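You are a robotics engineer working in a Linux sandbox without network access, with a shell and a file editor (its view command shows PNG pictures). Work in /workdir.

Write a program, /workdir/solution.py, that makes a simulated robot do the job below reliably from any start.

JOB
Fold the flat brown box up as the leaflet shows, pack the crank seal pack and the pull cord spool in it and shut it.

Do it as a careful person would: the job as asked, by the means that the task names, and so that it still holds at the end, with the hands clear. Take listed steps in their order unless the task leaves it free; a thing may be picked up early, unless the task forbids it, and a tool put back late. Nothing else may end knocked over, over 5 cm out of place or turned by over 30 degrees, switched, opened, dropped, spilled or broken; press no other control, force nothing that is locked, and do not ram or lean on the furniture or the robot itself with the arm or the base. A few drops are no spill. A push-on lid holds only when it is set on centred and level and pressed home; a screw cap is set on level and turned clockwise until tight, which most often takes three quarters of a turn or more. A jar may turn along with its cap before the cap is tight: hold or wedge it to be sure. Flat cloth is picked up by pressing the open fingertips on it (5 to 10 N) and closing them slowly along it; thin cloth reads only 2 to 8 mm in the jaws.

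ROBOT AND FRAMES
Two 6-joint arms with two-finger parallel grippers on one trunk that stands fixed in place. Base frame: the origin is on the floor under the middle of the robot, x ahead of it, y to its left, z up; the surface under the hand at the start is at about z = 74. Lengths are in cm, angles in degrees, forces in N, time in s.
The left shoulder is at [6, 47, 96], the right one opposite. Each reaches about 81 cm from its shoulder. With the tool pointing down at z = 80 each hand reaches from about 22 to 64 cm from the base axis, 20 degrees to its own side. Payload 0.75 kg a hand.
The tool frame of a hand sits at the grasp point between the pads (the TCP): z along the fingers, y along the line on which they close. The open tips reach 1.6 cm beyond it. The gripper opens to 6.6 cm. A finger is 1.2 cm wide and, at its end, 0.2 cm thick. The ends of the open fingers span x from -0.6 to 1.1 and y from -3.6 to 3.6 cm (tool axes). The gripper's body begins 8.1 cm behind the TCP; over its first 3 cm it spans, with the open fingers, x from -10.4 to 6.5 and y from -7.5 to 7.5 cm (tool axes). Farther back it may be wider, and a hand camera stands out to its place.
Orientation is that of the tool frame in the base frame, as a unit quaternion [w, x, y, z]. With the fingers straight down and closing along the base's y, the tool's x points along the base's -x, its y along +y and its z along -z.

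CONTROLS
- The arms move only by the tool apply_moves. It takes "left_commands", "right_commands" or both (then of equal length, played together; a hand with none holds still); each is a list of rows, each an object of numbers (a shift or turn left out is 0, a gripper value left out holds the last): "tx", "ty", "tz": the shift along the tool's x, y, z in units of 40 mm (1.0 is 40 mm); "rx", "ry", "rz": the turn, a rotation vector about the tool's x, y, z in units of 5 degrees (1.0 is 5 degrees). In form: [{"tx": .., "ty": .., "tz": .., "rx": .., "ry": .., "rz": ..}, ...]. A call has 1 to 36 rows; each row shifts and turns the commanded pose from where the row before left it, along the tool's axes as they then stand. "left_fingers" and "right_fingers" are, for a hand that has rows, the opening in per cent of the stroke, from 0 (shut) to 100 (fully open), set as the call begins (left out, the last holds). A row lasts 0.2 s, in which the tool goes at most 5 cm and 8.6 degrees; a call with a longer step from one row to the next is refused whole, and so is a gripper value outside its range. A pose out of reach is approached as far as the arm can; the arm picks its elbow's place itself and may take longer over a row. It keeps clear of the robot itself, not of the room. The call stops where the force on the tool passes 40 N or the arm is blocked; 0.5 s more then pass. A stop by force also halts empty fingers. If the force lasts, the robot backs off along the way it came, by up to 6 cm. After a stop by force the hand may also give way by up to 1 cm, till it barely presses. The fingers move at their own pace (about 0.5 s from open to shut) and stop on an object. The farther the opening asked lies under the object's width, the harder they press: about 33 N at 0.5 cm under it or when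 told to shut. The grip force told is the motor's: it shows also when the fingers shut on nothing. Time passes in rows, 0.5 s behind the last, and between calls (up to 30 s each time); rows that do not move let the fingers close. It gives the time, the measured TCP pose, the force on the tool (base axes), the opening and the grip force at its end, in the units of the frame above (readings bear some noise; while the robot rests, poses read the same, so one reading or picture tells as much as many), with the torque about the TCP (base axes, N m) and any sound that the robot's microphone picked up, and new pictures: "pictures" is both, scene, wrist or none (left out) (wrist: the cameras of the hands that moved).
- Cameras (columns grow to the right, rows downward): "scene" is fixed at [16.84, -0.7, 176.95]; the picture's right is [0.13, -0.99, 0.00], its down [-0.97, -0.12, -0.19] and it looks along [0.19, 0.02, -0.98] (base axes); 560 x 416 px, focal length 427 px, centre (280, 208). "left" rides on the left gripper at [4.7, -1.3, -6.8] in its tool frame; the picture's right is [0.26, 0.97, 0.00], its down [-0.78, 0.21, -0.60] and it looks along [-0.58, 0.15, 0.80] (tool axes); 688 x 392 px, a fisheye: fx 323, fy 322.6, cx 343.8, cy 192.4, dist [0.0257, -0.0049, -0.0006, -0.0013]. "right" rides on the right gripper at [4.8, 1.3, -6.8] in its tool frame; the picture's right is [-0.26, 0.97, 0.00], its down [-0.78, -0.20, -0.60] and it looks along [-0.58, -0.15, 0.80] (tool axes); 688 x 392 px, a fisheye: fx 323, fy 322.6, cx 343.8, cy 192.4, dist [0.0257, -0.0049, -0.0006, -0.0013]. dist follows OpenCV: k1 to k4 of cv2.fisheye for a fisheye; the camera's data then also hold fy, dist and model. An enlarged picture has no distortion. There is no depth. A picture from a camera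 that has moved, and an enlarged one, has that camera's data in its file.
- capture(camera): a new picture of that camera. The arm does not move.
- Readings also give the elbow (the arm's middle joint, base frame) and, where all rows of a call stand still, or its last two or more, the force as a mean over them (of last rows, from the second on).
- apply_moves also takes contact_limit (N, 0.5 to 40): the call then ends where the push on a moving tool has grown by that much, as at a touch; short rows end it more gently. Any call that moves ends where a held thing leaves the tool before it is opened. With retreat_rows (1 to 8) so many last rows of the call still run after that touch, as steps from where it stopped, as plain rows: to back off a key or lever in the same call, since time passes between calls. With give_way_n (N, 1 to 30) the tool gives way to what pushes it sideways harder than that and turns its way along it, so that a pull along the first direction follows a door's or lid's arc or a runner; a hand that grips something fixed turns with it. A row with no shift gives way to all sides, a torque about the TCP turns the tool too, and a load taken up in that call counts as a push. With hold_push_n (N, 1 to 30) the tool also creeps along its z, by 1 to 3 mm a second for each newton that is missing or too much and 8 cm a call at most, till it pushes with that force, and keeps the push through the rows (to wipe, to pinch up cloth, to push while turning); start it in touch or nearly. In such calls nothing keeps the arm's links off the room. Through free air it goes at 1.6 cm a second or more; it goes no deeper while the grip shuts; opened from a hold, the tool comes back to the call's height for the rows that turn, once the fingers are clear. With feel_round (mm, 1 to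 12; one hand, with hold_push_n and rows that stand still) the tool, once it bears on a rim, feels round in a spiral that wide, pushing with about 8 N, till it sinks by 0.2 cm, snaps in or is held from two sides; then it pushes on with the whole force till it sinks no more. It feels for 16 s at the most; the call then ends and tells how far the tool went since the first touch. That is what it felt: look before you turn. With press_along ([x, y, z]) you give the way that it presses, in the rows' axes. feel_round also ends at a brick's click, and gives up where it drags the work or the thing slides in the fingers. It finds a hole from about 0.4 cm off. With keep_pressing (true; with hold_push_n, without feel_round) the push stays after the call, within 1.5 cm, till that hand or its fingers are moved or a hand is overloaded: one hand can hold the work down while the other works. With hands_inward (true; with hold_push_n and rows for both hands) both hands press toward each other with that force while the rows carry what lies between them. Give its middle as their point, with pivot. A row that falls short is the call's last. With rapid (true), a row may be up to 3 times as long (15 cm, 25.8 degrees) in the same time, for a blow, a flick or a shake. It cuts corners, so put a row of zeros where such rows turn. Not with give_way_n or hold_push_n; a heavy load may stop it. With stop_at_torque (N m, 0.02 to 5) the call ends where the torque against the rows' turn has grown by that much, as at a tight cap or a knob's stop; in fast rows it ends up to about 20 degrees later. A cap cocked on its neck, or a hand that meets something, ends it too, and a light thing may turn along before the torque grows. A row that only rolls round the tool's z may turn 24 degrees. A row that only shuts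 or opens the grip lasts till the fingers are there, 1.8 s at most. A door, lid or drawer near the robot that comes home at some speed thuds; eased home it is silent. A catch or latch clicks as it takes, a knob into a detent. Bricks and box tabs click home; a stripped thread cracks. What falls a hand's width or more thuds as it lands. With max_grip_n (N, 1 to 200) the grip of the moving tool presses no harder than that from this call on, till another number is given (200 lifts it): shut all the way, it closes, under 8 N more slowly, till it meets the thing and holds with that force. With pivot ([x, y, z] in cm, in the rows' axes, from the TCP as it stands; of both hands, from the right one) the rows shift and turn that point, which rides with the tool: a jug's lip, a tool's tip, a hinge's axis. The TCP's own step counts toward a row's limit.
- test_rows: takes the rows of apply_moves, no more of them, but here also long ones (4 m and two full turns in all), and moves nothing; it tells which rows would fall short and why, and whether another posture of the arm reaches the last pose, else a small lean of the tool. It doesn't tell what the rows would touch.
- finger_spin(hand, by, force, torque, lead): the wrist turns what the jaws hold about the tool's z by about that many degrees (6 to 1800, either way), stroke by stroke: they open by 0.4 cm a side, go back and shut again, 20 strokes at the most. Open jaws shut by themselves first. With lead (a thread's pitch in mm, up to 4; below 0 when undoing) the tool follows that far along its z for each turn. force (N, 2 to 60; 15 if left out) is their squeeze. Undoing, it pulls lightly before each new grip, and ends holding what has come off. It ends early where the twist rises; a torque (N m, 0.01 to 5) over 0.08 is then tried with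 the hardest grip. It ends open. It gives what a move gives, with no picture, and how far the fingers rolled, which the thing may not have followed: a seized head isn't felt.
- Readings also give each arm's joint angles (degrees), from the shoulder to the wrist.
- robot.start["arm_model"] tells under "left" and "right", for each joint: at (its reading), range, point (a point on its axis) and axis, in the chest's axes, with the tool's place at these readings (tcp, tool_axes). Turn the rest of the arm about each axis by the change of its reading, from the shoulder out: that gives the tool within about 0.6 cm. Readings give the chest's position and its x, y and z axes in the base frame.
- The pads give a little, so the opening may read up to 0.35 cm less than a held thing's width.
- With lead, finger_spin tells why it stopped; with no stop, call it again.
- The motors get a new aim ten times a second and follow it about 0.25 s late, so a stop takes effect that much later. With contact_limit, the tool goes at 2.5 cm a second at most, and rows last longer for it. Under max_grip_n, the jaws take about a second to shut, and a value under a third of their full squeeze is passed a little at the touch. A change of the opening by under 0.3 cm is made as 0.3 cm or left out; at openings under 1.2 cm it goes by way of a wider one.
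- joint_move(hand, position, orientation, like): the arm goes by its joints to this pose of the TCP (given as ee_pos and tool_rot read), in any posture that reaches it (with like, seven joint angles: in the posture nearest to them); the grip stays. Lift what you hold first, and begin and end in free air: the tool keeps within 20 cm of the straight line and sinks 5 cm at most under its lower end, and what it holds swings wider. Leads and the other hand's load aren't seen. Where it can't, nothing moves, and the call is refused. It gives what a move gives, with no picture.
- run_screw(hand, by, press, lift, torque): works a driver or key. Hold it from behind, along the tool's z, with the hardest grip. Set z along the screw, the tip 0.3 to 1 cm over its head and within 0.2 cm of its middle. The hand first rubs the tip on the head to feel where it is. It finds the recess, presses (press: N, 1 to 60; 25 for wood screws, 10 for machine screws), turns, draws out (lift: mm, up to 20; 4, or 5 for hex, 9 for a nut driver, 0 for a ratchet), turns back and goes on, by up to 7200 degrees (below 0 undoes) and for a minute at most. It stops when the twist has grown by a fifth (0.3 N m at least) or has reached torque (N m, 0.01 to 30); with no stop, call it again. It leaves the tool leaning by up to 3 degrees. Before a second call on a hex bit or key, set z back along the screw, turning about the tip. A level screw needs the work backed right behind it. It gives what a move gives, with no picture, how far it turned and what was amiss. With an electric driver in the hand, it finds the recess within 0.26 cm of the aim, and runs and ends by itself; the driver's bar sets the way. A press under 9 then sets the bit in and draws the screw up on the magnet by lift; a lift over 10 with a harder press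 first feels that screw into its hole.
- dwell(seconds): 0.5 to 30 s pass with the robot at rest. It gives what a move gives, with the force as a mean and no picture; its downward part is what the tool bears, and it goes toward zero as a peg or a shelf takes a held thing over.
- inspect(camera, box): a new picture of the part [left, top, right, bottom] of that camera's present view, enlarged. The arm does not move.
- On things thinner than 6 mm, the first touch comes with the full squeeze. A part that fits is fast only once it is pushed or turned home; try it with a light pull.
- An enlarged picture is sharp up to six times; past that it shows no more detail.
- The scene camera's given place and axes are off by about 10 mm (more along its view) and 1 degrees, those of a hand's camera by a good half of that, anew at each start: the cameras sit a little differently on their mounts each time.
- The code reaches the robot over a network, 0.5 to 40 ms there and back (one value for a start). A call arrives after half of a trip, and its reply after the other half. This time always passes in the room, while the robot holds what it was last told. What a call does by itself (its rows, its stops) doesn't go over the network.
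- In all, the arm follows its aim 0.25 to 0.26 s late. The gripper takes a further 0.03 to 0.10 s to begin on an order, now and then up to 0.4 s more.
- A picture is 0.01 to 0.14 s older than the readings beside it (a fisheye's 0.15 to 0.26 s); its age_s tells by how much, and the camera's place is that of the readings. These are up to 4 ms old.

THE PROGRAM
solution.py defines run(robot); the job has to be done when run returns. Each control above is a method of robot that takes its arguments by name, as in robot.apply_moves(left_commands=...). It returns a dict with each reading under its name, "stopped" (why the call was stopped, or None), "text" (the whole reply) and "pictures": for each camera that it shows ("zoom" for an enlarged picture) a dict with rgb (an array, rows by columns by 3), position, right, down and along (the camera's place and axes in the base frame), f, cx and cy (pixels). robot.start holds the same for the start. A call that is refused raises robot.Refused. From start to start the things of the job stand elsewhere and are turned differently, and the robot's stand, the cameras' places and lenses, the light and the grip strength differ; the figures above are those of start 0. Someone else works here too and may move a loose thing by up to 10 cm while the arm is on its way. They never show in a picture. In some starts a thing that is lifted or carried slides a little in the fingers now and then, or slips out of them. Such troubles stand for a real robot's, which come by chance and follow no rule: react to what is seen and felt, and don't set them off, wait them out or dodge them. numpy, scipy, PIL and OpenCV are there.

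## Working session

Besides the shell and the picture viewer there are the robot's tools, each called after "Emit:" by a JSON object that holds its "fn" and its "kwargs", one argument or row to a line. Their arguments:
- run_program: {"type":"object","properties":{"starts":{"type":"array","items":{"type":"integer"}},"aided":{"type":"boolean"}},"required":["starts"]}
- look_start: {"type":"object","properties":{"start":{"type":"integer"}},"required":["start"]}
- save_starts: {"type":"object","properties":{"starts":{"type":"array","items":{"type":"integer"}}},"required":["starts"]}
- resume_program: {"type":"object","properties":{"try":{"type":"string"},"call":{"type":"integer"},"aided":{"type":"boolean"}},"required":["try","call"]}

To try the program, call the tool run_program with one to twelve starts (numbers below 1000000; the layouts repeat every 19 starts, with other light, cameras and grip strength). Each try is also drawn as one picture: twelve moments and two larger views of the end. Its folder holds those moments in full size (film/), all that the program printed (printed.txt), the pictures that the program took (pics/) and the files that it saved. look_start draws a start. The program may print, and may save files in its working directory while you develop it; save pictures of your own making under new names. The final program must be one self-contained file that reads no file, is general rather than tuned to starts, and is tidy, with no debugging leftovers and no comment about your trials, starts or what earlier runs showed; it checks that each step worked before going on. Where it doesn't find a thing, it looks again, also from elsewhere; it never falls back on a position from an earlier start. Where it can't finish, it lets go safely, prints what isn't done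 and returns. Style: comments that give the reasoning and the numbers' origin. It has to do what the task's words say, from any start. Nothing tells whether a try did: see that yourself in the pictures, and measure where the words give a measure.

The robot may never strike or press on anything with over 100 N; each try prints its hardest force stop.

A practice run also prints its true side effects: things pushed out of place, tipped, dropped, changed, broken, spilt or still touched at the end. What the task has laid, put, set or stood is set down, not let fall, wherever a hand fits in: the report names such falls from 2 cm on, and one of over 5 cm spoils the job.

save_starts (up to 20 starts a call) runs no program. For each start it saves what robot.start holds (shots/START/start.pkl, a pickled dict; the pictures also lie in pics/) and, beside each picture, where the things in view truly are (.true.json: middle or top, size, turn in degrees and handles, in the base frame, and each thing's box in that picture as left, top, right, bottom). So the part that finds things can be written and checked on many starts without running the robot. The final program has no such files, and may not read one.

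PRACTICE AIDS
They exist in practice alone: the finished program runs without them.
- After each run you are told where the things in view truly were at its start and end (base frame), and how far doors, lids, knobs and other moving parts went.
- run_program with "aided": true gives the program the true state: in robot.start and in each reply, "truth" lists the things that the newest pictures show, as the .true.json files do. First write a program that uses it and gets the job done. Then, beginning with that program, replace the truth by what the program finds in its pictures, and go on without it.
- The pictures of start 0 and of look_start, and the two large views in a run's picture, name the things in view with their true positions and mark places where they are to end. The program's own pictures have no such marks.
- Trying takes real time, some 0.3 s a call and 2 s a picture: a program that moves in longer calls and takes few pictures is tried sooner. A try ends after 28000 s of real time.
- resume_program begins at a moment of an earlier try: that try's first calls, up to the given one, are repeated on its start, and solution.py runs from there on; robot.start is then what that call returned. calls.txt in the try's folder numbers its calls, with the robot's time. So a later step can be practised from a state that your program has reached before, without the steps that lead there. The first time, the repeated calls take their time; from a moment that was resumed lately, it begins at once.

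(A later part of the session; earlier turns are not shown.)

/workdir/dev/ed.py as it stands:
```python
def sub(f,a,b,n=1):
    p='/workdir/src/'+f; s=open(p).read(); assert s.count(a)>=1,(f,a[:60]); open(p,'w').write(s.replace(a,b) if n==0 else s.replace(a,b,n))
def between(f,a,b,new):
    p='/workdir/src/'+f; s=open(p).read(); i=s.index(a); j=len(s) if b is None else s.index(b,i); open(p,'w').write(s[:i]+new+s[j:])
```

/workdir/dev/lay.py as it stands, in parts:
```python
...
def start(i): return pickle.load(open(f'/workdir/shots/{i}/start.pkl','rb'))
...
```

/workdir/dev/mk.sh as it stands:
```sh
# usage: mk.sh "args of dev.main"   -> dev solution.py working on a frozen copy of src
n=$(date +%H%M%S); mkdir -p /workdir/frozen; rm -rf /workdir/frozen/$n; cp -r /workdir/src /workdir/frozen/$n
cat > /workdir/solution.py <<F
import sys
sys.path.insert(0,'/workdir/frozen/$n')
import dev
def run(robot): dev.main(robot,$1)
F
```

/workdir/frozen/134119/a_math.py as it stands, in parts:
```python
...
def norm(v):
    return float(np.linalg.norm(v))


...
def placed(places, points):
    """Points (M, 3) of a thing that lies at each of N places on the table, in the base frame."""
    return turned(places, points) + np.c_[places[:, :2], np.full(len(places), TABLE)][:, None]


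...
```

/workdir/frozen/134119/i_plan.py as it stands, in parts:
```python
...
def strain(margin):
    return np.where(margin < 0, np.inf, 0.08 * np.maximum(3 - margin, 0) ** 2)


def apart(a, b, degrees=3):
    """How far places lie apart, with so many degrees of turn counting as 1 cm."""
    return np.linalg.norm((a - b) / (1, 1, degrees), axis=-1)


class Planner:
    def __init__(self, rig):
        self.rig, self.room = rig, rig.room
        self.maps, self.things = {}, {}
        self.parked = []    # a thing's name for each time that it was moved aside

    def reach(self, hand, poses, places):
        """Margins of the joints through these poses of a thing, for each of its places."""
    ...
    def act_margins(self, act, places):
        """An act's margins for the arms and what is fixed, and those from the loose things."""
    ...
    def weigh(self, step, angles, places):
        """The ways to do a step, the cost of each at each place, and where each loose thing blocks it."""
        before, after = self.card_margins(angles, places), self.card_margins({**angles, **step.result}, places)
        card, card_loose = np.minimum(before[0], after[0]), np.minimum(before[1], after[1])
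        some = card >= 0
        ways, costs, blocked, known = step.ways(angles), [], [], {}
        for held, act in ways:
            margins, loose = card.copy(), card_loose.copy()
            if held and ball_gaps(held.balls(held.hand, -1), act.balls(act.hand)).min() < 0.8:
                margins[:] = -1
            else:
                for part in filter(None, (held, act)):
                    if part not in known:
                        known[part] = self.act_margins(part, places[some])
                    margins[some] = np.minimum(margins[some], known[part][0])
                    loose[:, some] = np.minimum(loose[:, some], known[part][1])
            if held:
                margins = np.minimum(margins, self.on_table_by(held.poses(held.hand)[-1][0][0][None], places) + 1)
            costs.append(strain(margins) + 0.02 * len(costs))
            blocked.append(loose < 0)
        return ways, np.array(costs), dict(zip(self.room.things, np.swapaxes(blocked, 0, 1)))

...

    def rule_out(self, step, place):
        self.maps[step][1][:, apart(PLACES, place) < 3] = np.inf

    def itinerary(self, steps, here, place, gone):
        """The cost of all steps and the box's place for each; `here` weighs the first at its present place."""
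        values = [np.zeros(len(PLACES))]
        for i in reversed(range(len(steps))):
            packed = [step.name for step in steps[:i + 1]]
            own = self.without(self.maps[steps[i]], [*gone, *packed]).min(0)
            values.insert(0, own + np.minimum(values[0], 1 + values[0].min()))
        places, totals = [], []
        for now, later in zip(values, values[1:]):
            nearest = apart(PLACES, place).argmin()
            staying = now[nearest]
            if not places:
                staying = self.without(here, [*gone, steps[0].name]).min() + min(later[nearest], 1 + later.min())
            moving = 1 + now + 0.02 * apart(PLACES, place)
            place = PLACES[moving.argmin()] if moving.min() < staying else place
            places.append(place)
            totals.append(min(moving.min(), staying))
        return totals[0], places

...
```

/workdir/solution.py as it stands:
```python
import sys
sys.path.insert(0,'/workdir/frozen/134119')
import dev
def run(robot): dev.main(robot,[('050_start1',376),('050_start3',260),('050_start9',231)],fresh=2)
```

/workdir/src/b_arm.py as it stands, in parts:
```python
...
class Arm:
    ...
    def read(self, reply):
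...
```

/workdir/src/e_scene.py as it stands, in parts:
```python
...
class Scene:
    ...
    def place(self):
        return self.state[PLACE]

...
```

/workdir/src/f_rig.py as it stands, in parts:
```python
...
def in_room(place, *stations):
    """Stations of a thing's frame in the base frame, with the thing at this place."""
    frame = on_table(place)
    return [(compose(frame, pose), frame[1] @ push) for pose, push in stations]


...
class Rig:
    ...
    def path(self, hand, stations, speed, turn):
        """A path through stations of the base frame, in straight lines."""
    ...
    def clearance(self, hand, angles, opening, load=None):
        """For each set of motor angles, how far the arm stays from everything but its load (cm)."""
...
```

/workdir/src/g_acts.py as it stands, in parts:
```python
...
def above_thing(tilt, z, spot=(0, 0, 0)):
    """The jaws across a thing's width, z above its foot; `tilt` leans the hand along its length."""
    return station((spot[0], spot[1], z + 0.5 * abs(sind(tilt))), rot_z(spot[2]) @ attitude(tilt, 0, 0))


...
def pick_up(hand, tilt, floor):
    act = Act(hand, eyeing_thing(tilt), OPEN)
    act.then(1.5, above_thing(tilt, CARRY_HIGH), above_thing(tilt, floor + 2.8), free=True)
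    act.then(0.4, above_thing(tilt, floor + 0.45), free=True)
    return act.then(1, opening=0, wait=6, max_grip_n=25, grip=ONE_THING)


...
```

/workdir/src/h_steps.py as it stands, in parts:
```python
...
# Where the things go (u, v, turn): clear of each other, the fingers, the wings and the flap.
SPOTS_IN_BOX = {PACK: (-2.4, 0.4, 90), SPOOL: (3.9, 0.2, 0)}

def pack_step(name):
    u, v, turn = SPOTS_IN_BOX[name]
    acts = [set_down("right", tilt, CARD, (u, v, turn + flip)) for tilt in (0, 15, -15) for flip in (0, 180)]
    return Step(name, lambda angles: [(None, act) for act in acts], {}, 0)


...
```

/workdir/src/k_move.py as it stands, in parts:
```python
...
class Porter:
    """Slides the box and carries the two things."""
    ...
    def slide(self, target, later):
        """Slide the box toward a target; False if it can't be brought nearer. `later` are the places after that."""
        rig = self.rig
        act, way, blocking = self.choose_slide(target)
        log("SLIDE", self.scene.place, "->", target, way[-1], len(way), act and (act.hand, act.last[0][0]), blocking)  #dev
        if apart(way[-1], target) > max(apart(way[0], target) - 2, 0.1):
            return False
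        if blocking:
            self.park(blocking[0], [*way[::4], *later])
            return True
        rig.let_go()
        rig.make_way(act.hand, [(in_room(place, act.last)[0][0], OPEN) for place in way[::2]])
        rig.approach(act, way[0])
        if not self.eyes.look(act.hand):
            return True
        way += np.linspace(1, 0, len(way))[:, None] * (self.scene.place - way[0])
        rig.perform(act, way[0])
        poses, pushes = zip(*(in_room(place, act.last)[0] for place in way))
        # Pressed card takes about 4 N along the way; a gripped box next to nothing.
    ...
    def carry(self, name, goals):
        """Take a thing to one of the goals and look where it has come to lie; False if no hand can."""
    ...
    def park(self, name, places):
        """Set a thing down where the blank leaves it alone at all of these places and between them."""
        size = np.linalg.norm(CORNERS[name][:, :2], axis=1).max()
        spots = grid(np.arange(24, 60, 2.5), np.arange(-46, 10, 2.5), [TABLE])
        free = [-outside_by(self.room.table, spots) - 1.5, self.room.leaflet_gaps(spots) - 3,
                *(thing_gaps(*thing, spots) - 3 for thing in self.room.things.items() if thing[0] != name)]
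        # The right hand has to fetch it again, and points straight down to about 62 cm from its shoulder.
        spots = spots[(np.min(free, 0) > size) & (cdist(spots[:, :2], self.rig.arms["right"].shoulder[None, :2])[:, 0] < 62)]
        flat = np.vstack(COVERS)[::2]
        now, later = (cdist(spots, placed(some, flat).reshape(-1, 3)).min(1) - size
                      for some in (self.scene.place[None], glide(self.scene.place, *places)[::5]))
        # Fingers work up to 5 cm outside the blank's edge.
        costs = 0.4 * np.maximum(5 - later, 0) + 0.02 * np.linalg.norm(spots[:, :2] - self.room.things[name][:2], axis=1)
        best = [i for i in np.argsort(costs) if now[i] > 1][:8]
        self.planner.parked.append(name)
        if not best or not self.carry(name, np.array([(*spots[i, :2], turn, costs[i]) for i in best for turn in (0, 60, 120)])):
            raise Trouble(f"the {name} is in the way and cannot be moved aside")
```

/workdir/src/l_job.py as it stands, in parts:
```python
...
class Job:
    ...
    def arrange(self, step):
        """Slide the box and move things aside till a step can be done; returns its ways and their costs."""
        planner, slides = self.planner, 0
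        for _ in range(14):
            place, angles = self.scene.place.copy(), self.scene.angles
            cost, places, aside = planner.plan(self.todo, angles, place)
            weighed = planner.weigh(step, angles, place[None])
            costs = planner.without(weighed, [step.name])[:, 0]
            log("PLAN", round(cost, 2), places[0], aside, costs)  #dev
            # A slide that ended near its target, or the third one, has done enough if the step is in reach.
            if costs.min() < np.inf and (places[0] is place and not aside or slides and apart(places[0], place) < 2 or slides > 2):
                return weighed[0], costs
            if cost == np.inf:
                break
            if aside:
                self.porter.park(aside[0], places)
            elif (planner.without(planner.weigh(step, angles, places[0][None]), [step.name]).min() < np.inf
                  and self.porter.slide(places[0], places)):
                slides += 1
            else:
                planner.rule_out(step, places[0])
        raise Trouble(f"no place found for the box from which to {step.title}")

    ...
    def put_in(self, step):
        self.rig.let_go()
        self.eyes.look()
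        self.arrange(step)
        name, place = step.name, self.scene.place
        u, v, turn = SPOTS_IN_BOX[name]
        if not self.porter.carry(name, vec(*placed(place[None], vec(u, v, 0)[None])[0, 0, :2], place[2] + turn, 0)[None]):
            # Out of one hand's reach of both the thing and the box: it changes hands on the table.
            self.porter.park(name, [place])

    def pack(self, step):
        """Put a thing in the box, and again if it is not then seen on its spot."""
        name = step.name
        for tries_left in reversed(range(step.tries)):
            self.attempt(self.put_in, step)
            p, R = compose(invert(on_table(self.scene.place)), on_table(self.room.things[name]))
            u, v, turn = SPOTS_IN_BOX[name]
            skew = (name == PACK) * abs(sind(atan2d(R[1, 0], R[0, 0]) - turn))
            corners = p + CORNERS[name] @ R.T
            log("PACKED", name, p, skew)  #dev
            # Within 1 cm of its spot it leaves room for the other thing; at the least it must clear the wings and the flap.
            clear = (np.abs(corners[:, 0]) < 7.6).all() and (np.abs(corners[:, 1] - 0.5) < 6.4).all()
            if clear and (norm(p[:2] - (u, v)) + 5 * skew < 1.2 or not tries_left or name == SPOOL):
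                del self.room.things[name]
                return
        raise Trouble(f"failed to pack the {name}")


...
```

```bash
cd /workdir/dev && cat > /tmp/e.py <<'E'
import sys; sys.path.insert(0,'/workdir/dev')
from ed import *
between('k_move.py','        start, options = self.room.things[name], []\n','        card = placed(self.scene.place[None], np.vstack(folded','''        start, options = self.room.things[name], []
        grips = start[2] + vec(0, 180) if name == PACK else np.arange(0, 360, 30)
        firsts = np.array([(*start[:2], yaw) for yaw in grips])
        lasts = np.vstack([goals, goals + (0, 0, 180, 0)])
        turns = (lasts[:, 2] - firsts[:, 2:] + 180) % 360 - 180
        for hand, tilt in itertools.product(HANDS, (0, 15, -15, 30, -30)):
            act = pick_up(hand, tilt, 0)
            margins = np.minimum(self.planner.act_margins(act, firsts)[0][:, None], self.planner.act_margins(act, lasts[:, :3])[0])
            costs = lasts[:, 3] + strain(margins) + 0.003 * np.abs(turns) + 0.01 * abs(tilt)
            options += [(costs[i, j], act, tilt, np.linspace(firsts[i], (*lasts[j, :2], firsts[i, 2] + turns[i, j]), 26))
                        for i, j in zip(*np.nonzero(costs < np.inf))]
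''')
E
cat ed.py; grep -n "for _, hand, tilt, way in sorted" -A9 ../src/k_move.py
```

```text
def sub(f,a,b,n=1):
    p='/workdir/src/'+f; s=open(p).read(); assert s.count(a)>=1,(f,a[:60]); open(p,'w').write(s.replace(a,b) if n==0 else s.replace(a,b,n))
def between(f,a,b,new):
    p='/workdir/src/'+f; s=open(p).read(); i=s.index(a); j=len(s) if b is None else s.index(b,i); open(p,'w').write(s[:i]+new+s[j:])
103:        for _, hand, tilt, way in sorted(options, key=lambda option: option[0])[:150]:
104-            heights = np.interp(cdist(way[:, :2], standing[:, :2]).min(1), (8, 14), (CARRY_HIGH, CARRY_LOW))
105-            stations = [in_room(place, above_thing(tilt, z))[0] for place, z in zip(way, heights)]
106-            ends = [in_room(way[i], above_thing(tilt, z))[0] for i in (0, -1) for z in (1.3, CARRY_HIGH)]
107-            angles = [self.rig.arms[hand].ik(pose) - self.rig.arms[hand].errors[:6] for pose, _ in ends + stations[::3]]
108-            if self.rig.clearance(hand, angles, OPEN, name).min() > 0.6:
109-                return hand, tilt, way, stations
110-        return None
111-
112-    def carry(self, name, goals):
```

```bash
cd /workdir/dev && cat >> /tmp/e.py <<'E'
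between('k_move.py','        for _, hand, tilt, way in sorted(options, key=lambda option: option[0])[:150]:','        return None\n','''        for _, act, tilt, way in sorted(options, key=lambda option: option[0])[:300]:
            arm = self.rig.arms[act.hand]
            heights = np.interp(cdist(way[:, :2], standing[:, :2]).min(1), (8, 14), (CARRY_HIGH, CARRY_LOW))
            stations = [in_room(place, above_thing(tilt, z))[0] for place, z in zip(way, heights)]
            ends = [in_room(way[i], above_thing(tilt, z))[0] for i in (0, -1) for z in (1.3, CARRY_HIGH)]
            angles = [arm.ik(pose) - arm.errors[:6] for pose, _ in ends + stations[::3]]
            if self.planner.act_margins(act, way)[0].min() >= 0 and self.rig.clearance(act.hand, angles, OPEN, name).min() > 0.6:
                return act.hand, tilt, way, stations
''')
between('k_move.py','        # The right hand has to fetch it again','        flat = np.vstack(COVERS)[::2]','''        spots = spots[(np.min(free, 0) > size) & (cdist(spots[:, :2], self.room.things[name][None, :2])[:, 0] > 4)]
''')
between('k_move.py','        # Fingers work up to 5 cm outside','        self.planner.parked.append','''        # Fingers work up to 5 cm outside the blank's edge. The right hand has to fetch the thing
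        # again, and points straight down with ease to about 52 cm from its shoulder.
        way, stretch = cdist(spots[:, :2], (self.room.things[name][:2], self.rig.arms["right"].shoulder[:2])).T
        costs = 0.4 * np.maximum(5 - later, 0) + 0.02 * way + 0.06 * np.maximum(stretch - 52, 0)
        best = [i for i in np.argsort(costs) if now[i] > 1 and stretch[i] < 62][:40]
''')
E
python3 /tmp/e.py && cd .. && (python3 dev/dry.py 2 1 > /tmp/a.txt 2>&1 & python3 dev/dry.py 14 8 >/tmp/b.txt 2>&1; wait); cat /tmp/a.txt /tmp/b.txt | cut -c1-150 | head -70
```

```text
== 2 [44.1 25.6 21. ] [array([28.1, -4.4, 32. ]), array([52.5, -3.3, 89. ])]
  CARRY crank seal pack right 15 [28.1 -4.4 32. ] [ 59. -21.  60.]
  SLIDE [44.1 25.6 21. ] -> [36.5 14.   7.5] [36.5 14.   7.5] 22 ('left', array([0.09, 1.91, 1.95])) []
  SLIDE [36.5 14.   7.5] -> [39.5 -8.  15. ] [39.5 -8.  15. ] 33 ('left', array([8.76, 2.98, 6.23])) ['pull cord spool']
  CARRY pull cord spool right -30 [ 52.5  -3.3 240. ] [ 24.  -23.5 360. ]
  SLIDE [36.5 14.   7.5] -> [ 39.5  -2.  -22.5] [ 39.5  -2.  -22.5] 29 ('left', array([0.09, 1.91, 1.95])) []
  SLIDE [ 39.5  -2.  -22.5] -> [35.   2.  -7.5] [35.   2.  -7.5] 13 ('left', array([-8.98,  1.59,  6.49])) []
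  CARRY crank seal pack right -15 [ 59. -21. 240.] [ 51.5 -21.  240. ]
  CARRY crank seal pack right 0 [ 51.5 -21.  420. ] [ 32.67   2.71 442.5 ]
  CARRY pull cord spool right -15 [ 24.  -23.5  30. ] [ 38.89   1.69 172.5 ]
   left 0 calls 262 t 656 pics 134 cpu 52
== 1 [32.  11.5  2. ] [array([ 30.2, -30.9,  -1. ]), array([ 34.4, -18.1, -73. ])]
  SLIDE [32.  11.5  2. ] -> [ 36.5   6.  -30. ] [ 36.5   6.  -30. ] 20 ('left', array([8.76, 2.98, 6.23])) []
  SLIDE [ 36.5   6.  -30. ] -> [41.  6.  0.] [41.  6.  0.] 17 ('left', array([-8.76,  1.59,  6.5 ])) ['pull cord spool']
  CARRY pull cord spool right 0 [ 34.4 -18.1   0. ] [ 41.5 -28.5   0. ]
  SLIDE [ 36.5   6.  -30. ] -> [38.  2.  0.] [38.  2.  0.] 17 ('left', array([-8.76,  1.59,  6.5 ])) []
  CARRY crank seal pack right 0 [ 30.2 -30.9 179. ] [35.6  2.4 90. ]
  CARRY pull cord spool right -30 [ 41.5 -28.5 180. ] [ 41.9   2.2 180. ]
   left 0 calls 239 t 599 pics 121 cpu 29
== 14 [26.8 15.3  3. ] [array([ 44.5, -11.4,  90. ]), array([ 51. ,   2.1, 105. ])]
Trouble: the pull cord spool is in the way and cannot be moved aside
Trouble: the pull cord spool is in the way and cannot be moved aside
Trouble: the pull cord spool is in the way and cannot be moved aside
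Trouble: the pull cord spool is in the way and cannot be moved aside
  CARRY crank seal pack right 0 [ 44.5 -11.4  90. ] [ 59. -31. 120.]
  SLIDE [26.8 15.3  3. ] -> [32.  16.   7.5] [32.  16.   7.5] 9 ('left', array([0.09, 1.91, 1.95])) []
  SLIDE [32.  16.   7.5] -> [39.5 -8.  15. ] [39.5 -8.  15. ] 38 ('left', array([8.76, 2.98, 6.23])) []
  SLIDE [39.5 -8.  15. ] -> [36.5  4.   0. ] [36.5  4.   0. ] 21 ('right', array([-8.98, -2.41,  6.49])) []
  SLIDE [36.5  4.   0. ] -> [39.5 -4.  15. ] [39.5 -4.  15. ] 16 ('right', array([-8.73, -2.41,  6.5 ])) []
  SLIDE [39.5 -4.  15. ] -> [36.5 -4.  -7.5] [36.5 -4.  -7.5] 13 ('right', array([-8.73, -1.59,  6.5 ])) []
  CARRY crank seal pack right 0 [ 59. -31. 120.] [34.17 -3.29 82.5 ]
  TROUBLE the pull cord spool is in the way and cannot be moved aside
  TROUBLE the pull cord spool is in the way and cannot be moved aside
  TROUBLE the pull cord spool is in the way and cannot be moved aside
  TROUBLE the pull cord spool is in the way and cannot be moved aside
FAIL Trouble('failed to pack the pull cord spool')
   left 2 calls 231 t 565 pics 125 cpu 52
== 8 [ 28.1   8.7 -37. ] [array([ 34.2, -18.2, -53. ]), array([ 47.6, -17.6, 134. ])]
  SLIDE [ 28.1   8.7 -37. ] -> [42.5  6.   7.5] [42.5  6.   7.5] 31 ('left', array([0.09, 1.91, 1.95])) ['crank seal pack']
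  CARRY crank seal pack right 0 [ 34.2 -18.2 -53. ] [ 34. -31. -60.]
  SLIDE [ 28.1   8.7 -37. ] -> [42.5  6.   7.5] [42.5  6.   7.5] 31 ('left', array([0.09, 1.91, 1.95])) []
  SLIDE [42.5  6.   7.5] -> [33.5  0.   7.5] [33.5  0.   7.5] 17 ('left', array([-8.76,  1.59,  6.5 ])) ['pull cord spool']
  CARRY pull cord spool right 0 [ 47.6 -17.6   0. ] [ 51.5 -23.5   0. ]
  SLIDE [42.5  6.   7.5] -> [35.   0.   7.5] [35.   0.   7.5] 15 ('left', array([-8.76,  1.59,  6.5 ])) []
  SLIDE [35.   0.   7.5] -> [38. -2.  0.] [38. -2.  0.] 8 ('left', array([-8.98,  1.59,  6.49])) []
  CARRY crank seal pack right 0 [ 34. -31. 120.] [35.6 -1.6 90. ]
  CARRY pull cord spool right -15 [ 51.5 -23.5 180. ] [ 41.9  -1.8 180. ]
   left 0 calls 255 t 640 pics 130 cpu 43
```

```bash
cd /workdir && cat > /tmp/dbg.py <<'E'
import sys
src=open('/workdir/dev/dry.py').read()
a,b=src.split("for a in args:")
sys.argv=['x',sys.argv[1]]; exec(a)
cc=Porter.choose_carry; rc=Rig.clearance; CL=[]
def cl(self,hand,angles,opening,load=None):
    r=rc(self,hand,angles,opening,load)
    if load: CL.append((hand,np.round(r,1)))
    return r
Rig.clearance=cl
def c2(self,name,goals):
    CL.clear(); r=cc(self,name,goals)
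    if r is None:
        print('NONE',name,self.room.things,self.scene.place,len(goals),goals[:9:3],len(CL),CL[:4]); pickle.dump((goals),open('/tmp/g.pkl','wb'))
        st=self.room.things[name]
        for tilt in (0,15,-15,30,-30):
            act=pick_up('right',tilt,0)
            print(tilt,np.round(self.planner.act_margins(act,np.array([(*st[:2],y) for y in (st[2]+vec(0,180) if name==PACK else range(0,360,30))]))[0],1),self.planner.act_margins(act,np.vstack([goals,goals+(0,0,180,0)])[:,:3])[0].max())
        raise SystemExit
    return r
Porter.choose_carry=c2
exec("for a in args:"+b)
E
python3 /tmp/dbg.py 14 > /tmp/a.txt 2>&1 & python3 /tmp/dbg.py 2 > /tmp/b.txt 2>&1; wait; cat /tmp/a.txt /tmp/b.txt | cut -c1-400
```

```text
== 14 [26.8 15.3  3. ] [array([ 44.5, -11.4,  90. ]), array([ 51. ,   2.1, 105. ])]
NONE pull cord spool {'pull cord spool': array([ 51. ,   2.1, 105. ])} [36.5 -4.  -7.5] 1 [[40.39 -4.31 -7.5   0.  ]] 12 [('left', array([-0.1,  1.6, -3.6, -4.1,  1.6, -0.2, -1.9, -3.6, -4.9, -5.4, -5.4, -4.9, -4. ])), ('left', array([-0.2,  2.1, -3.5, -4.8,  2.1,  0.4, -1.3, -2.9, -4.1, -4.7, -5.1, -5.1, -4.6])), ('left', array([-0.3,  2.4, -3.5, -4.8,  2.4,  2.2,  1.5, -0.8, -3. , -4.7, -5.1, -5
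0 [-1.8 -1.7 -1.7 -1.8 -1.8 -1.8 -1.9 -1.9 -1.9 -1.9 -1.8 -1.8] 2.824866670807807
15 [-0.4 -1.8 -1.8 -1.8 -1.9 -2.  -2.1 -2.1 -2.1 -2.1 -2.  -1.9] 3.928307959741339
-15 [-2.  -2.1 -2.1 -2.  -2.  -2.  -1.9 -1.9 -1.9 -1.9 -1.9 -2. ] 4.02741919403055
30 [-0.7  1.   1.2 -0.6 -2.3 -2.4 -2.5 -2.6 -2.6 -2.5 -2.5 -2.3] 4.275533591605365
-30 [-2.5 -2.6 -2.6 -2.6 -2.5 -2.4 -0.   1.3  1.5 -0.2 -2.4 -2.5] 4.2501553800940695
== 2 [44.1 25.6 21. ] [array([28.1, -4.4, 32. ]), array([52.5, -3.3, 89. ])]
NONE crank seal pack {'crank seal pack': array([ 59., -21.,  60.]), 'pull cord spool': array([ 24. , -23.5, 360. ])} [35.   2.  -7.5] 1 [[32.67  2.71 82.5   0.  ]] 4 [('right', array([1.3, 8. , 0.4, 3.3, 3.7, 3.7, 4.3, 4.6, 2.4, 1.8, 2. , 3.5, 4.3])), ('right', array([1.3, 8. , 0.6, 3.3, 3.7, 3.7, 4.3, 4.6, 2.4, 1.8, 2. , 3.5, 4.3])), ('right', array([1.3, 8. , 0.3, 3.3, 3.7, 3.7, 4.3, 4.6, 2.4, 1
0 [-0.1 -1.7] 1.5970186011838692
15 [ 2.7 -2. ] 4.23613769584815
-15 [-1.9  2.9] 4.027553380178553
30 [ 4.  -2.5] 3.273029971874757
-30 [-2.5  4.1] 3.0056338843770716
```

```bash
cd /workdir/dev && cat > /tmp/e.py <<'E'
import sys; sys.path.insert(0,'/workdir/dev')
from ed import *
sub('k_move.py','OPEN, name).min() > 0.6:','OPEN, name).min() > 0.4:')
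sub('h_steps.py','PACK: (-2.4, 0.4, 90)','PACK: (-2.2, 0.4, 90)')
sub('i_plan.py','''        self.parked = []    # a thing's name for each time that it was moved aside
''','''        self.parked = []    # a thing's name for each time that it was moved aside
        self.bans = []    # a step and a test for the places from which it has proved impossible
''')
sub('i_plan.py','''        some = card >= 0
''','''        for banned, test in self.bans:
            card[test(places) & (banned is step)] = -1
        some = card >= 0
''')
between('i_plan.py','    def rule_out','    def itinerary','''    def rule_out(self, step, middle, radius, degrees=3):
        self.bans.append((step, lambda places: apart(places, middle, degrees) < radius))
        self.maps.pop(step, None)

''')
sub('l_job.py','planner.rule_out(step, places[0])','planner.rule_out(step, places[0], 3)')
between('l_job.py','        name, place = step.name, self.scene.place\n        u, v, turn','    def pack(self, step)','''        name, place = step.name, self.scene.place
        u, v, turn = SPOTS_IN_BOX[name]
        goal = vec(*placed(place[None], vec(u, v, 0)[None])[0, 0, :2], place[2] + turn, 0)
        # If no one grip reaches both the thing and the box, it is first set down on the way.
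        # If it cannot even be picked up, the box is in the hand's way and has to go farther off.
        if not (self.porter.carry(name, goal[None]) or self.porter.park(name, [place])):
            thing = self.room.things[name]
            self.planner.rule_out(step, thing, norm(thing[:2] - place[:2]) + 4, np.inf)

''')
between('k_move.py','        if not best or not self.carry(name',None,'''        return bool(best) and self.carry(name, np.array([(*spots[i, :2], turn, costs[i]) for i in best for turn in (0, 60, 120)]))
''')
sub('k_move.py','''at all of these places and between them."""''','''at these places and between them; False if it can't be."""''')
sub('k_move.py','''            self.park(blocking[0], [*way[::4], *later])
            return True
''','''            return self.park(blocking[0], [*way[::4], *later])
''')
sub('h_steps.py','''for act in acts], {}, 0)''','''for act in acts], {}, 0, tries=6)''')
sub('l_job.py','''            if clear and (norm(p[:2] - (u, v)) + 5 * skew < 1.2 or not tries_left or name == SPOOL):''','''            if clear and (norm(p[:2] - (u, v)) + 5 * skew < 1.2 or tries_left < 3 or name == SPOOL):''')
E
python3 /tmp/e.py && cd .. && (python3 dev/dry.py 2 3 > /tmp/a.txt 2>&1 & python3 dev/dry.py 14  >/tmp/b.txt 2>&1; wait); cat /tmp/a.txt /tmp/b.txt | cut -c1-150 | head -70
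```

```text
== 2 [44.1 25.6 21. ] [array([28.1, -4.4, 32. ]), array([52.5, -3.3, 89. ])]
  CARRY crank seal pack right 15 [28.1 -4.4 32. ] [ 59. -21.  60.]
  SLIDE [44.1 25.6 21. ] -> [36.5 14.   7.5] [36.5 14.   7.5] 22 ('left', array([0.09, 1.91, 1.95])) []
  SLIDE [36.5 14.   7.5] -> [39.5 -8.  15. ] [39.5 -8.  15. ] 33 ('left', array([8.76, 2.98, 6.23])) ['pull cord spool']
  CARRY pull cord spool right -30 [ 52.5  -3.3 240. ] [ 24.  -23.5 360. ]
  SLIDE [36.5 14.   7.5] -> [ 39.5  -2.  -22.5] [ 39.5  -2.  -22.5] 29 ('left', array([0.09, 1.91, 1.95])) []
  SLIDE [ 39.5  -2.  -22.5] -> [35.   2.  -7.5] [35.   2.  -7.5] 13 ('left', array([-8.98,  1.59,  6.49])) []
  CARRY crank seal pack right -15 [ 59. -21. 240.] [ 32.87   2.68 262.5 ]
  CARRY pull cord spool right -15 [ 24.  -23.5  30. ] [ 38.89   1.69 172.5 ]
   left 0 calls 253 t 633 pics 128 cpu 60
== 3 [30.8  4.  22. ] [array([ 26.7, -27.8, 113. ]), array([ 47.9, -21.7, 159. ])]
  SLIDE [30.8  4.  22. ] -> [39.5  6.  22.5] [39.5  6.  22.5] 14 ('left', array([8.76, 1.59, 6.5 ])) []
  SLIDE [39.5  6.  22.5] -> [35.  -2.   7.5] [36.29  0.29  7.5 ] 19 ('left', array([8.76, 1.59, 6.5 ])) []
  SLIDE [36.29  0.29  7.5 ] -> [35.  -2.   7.5] [36.29  0.29  7.5 ] 2 ('left', array([8.76, 1.59, 6.5 ])) []
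  SLIDE [36.29  0.29  7.5 ] -> [36.5  0.   0. ] [36.5  0.   0. ] 5 ('left', array([-8.76,  1.59,  6.5 ])) []
  CARRY crank seal pack right -15 [ 26.7 -27.8 293. ] [ 34.3   0.4 270. ]
  CARRY pull cord spool right -15 [ 47.9 -21.7 180. ] [ 40.4   0.2 180. ]
   left 0 calls 234 t 576 pics 118 cpu 24
== 14 [26.8 15.3  3. ] [array([ 44.5, -11.4,  90. ]), array([ 51. ,   2.1, 105. ])]
  CARRY crank seal pack right 0 [ 44.5 -11.4  90. ] [ 59. -31. 120.]
  SLIDE [26.8 15.3  3. ] -> [32.  16.   7.5] [32.  16.   7.5] 9 ('left', array([0.09, 1.91, 1.95])) []
  SLIDE [32.  16.   7.5] -> [39.5 -8.  15. ] [39.5 -8.  15. ] 38 ('left', array([8.76, 2.98, 6.23])) []
  SLIDE [39.5 -8.  15. ] -> [36.5  4.   0. ] [36.5  4.   0. ] 21 ('right', array([-8.98, -2.41,  6.49])) []
  SLIDE [36.5  4.   0. ] -> [39.5 -4.  15. ] [39.5 -4.  15. ] 16 ('right', array([-8.73, -2.41,  6.5 ])) []
  SLIDE [39.5 -4.  15. ] -> [36.5 -4.  -7.5] [36.5 -4.  -7.5] 13 ('right', array([-8.73, -1.59,  6.5 ])) []
  CARRY crank seal pack right 0 [ 59. -31. 120.] [34.37 -3.32 82.5 ]
  CARRY pull cord spool right 30 [51.   2.1 30. ] [40.39 -4.31 -7.5 ]
   left 0 calls 260 t 639 pics 133 cpu 38
```

```bash
cd /workdir && sh dev/mk.sh "" && cat solution.py
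```

```text
import sys
sys.path.insert(0,'/workdir/frozen/143840')
import dev
def run(robot): dev.main(robot,)
```

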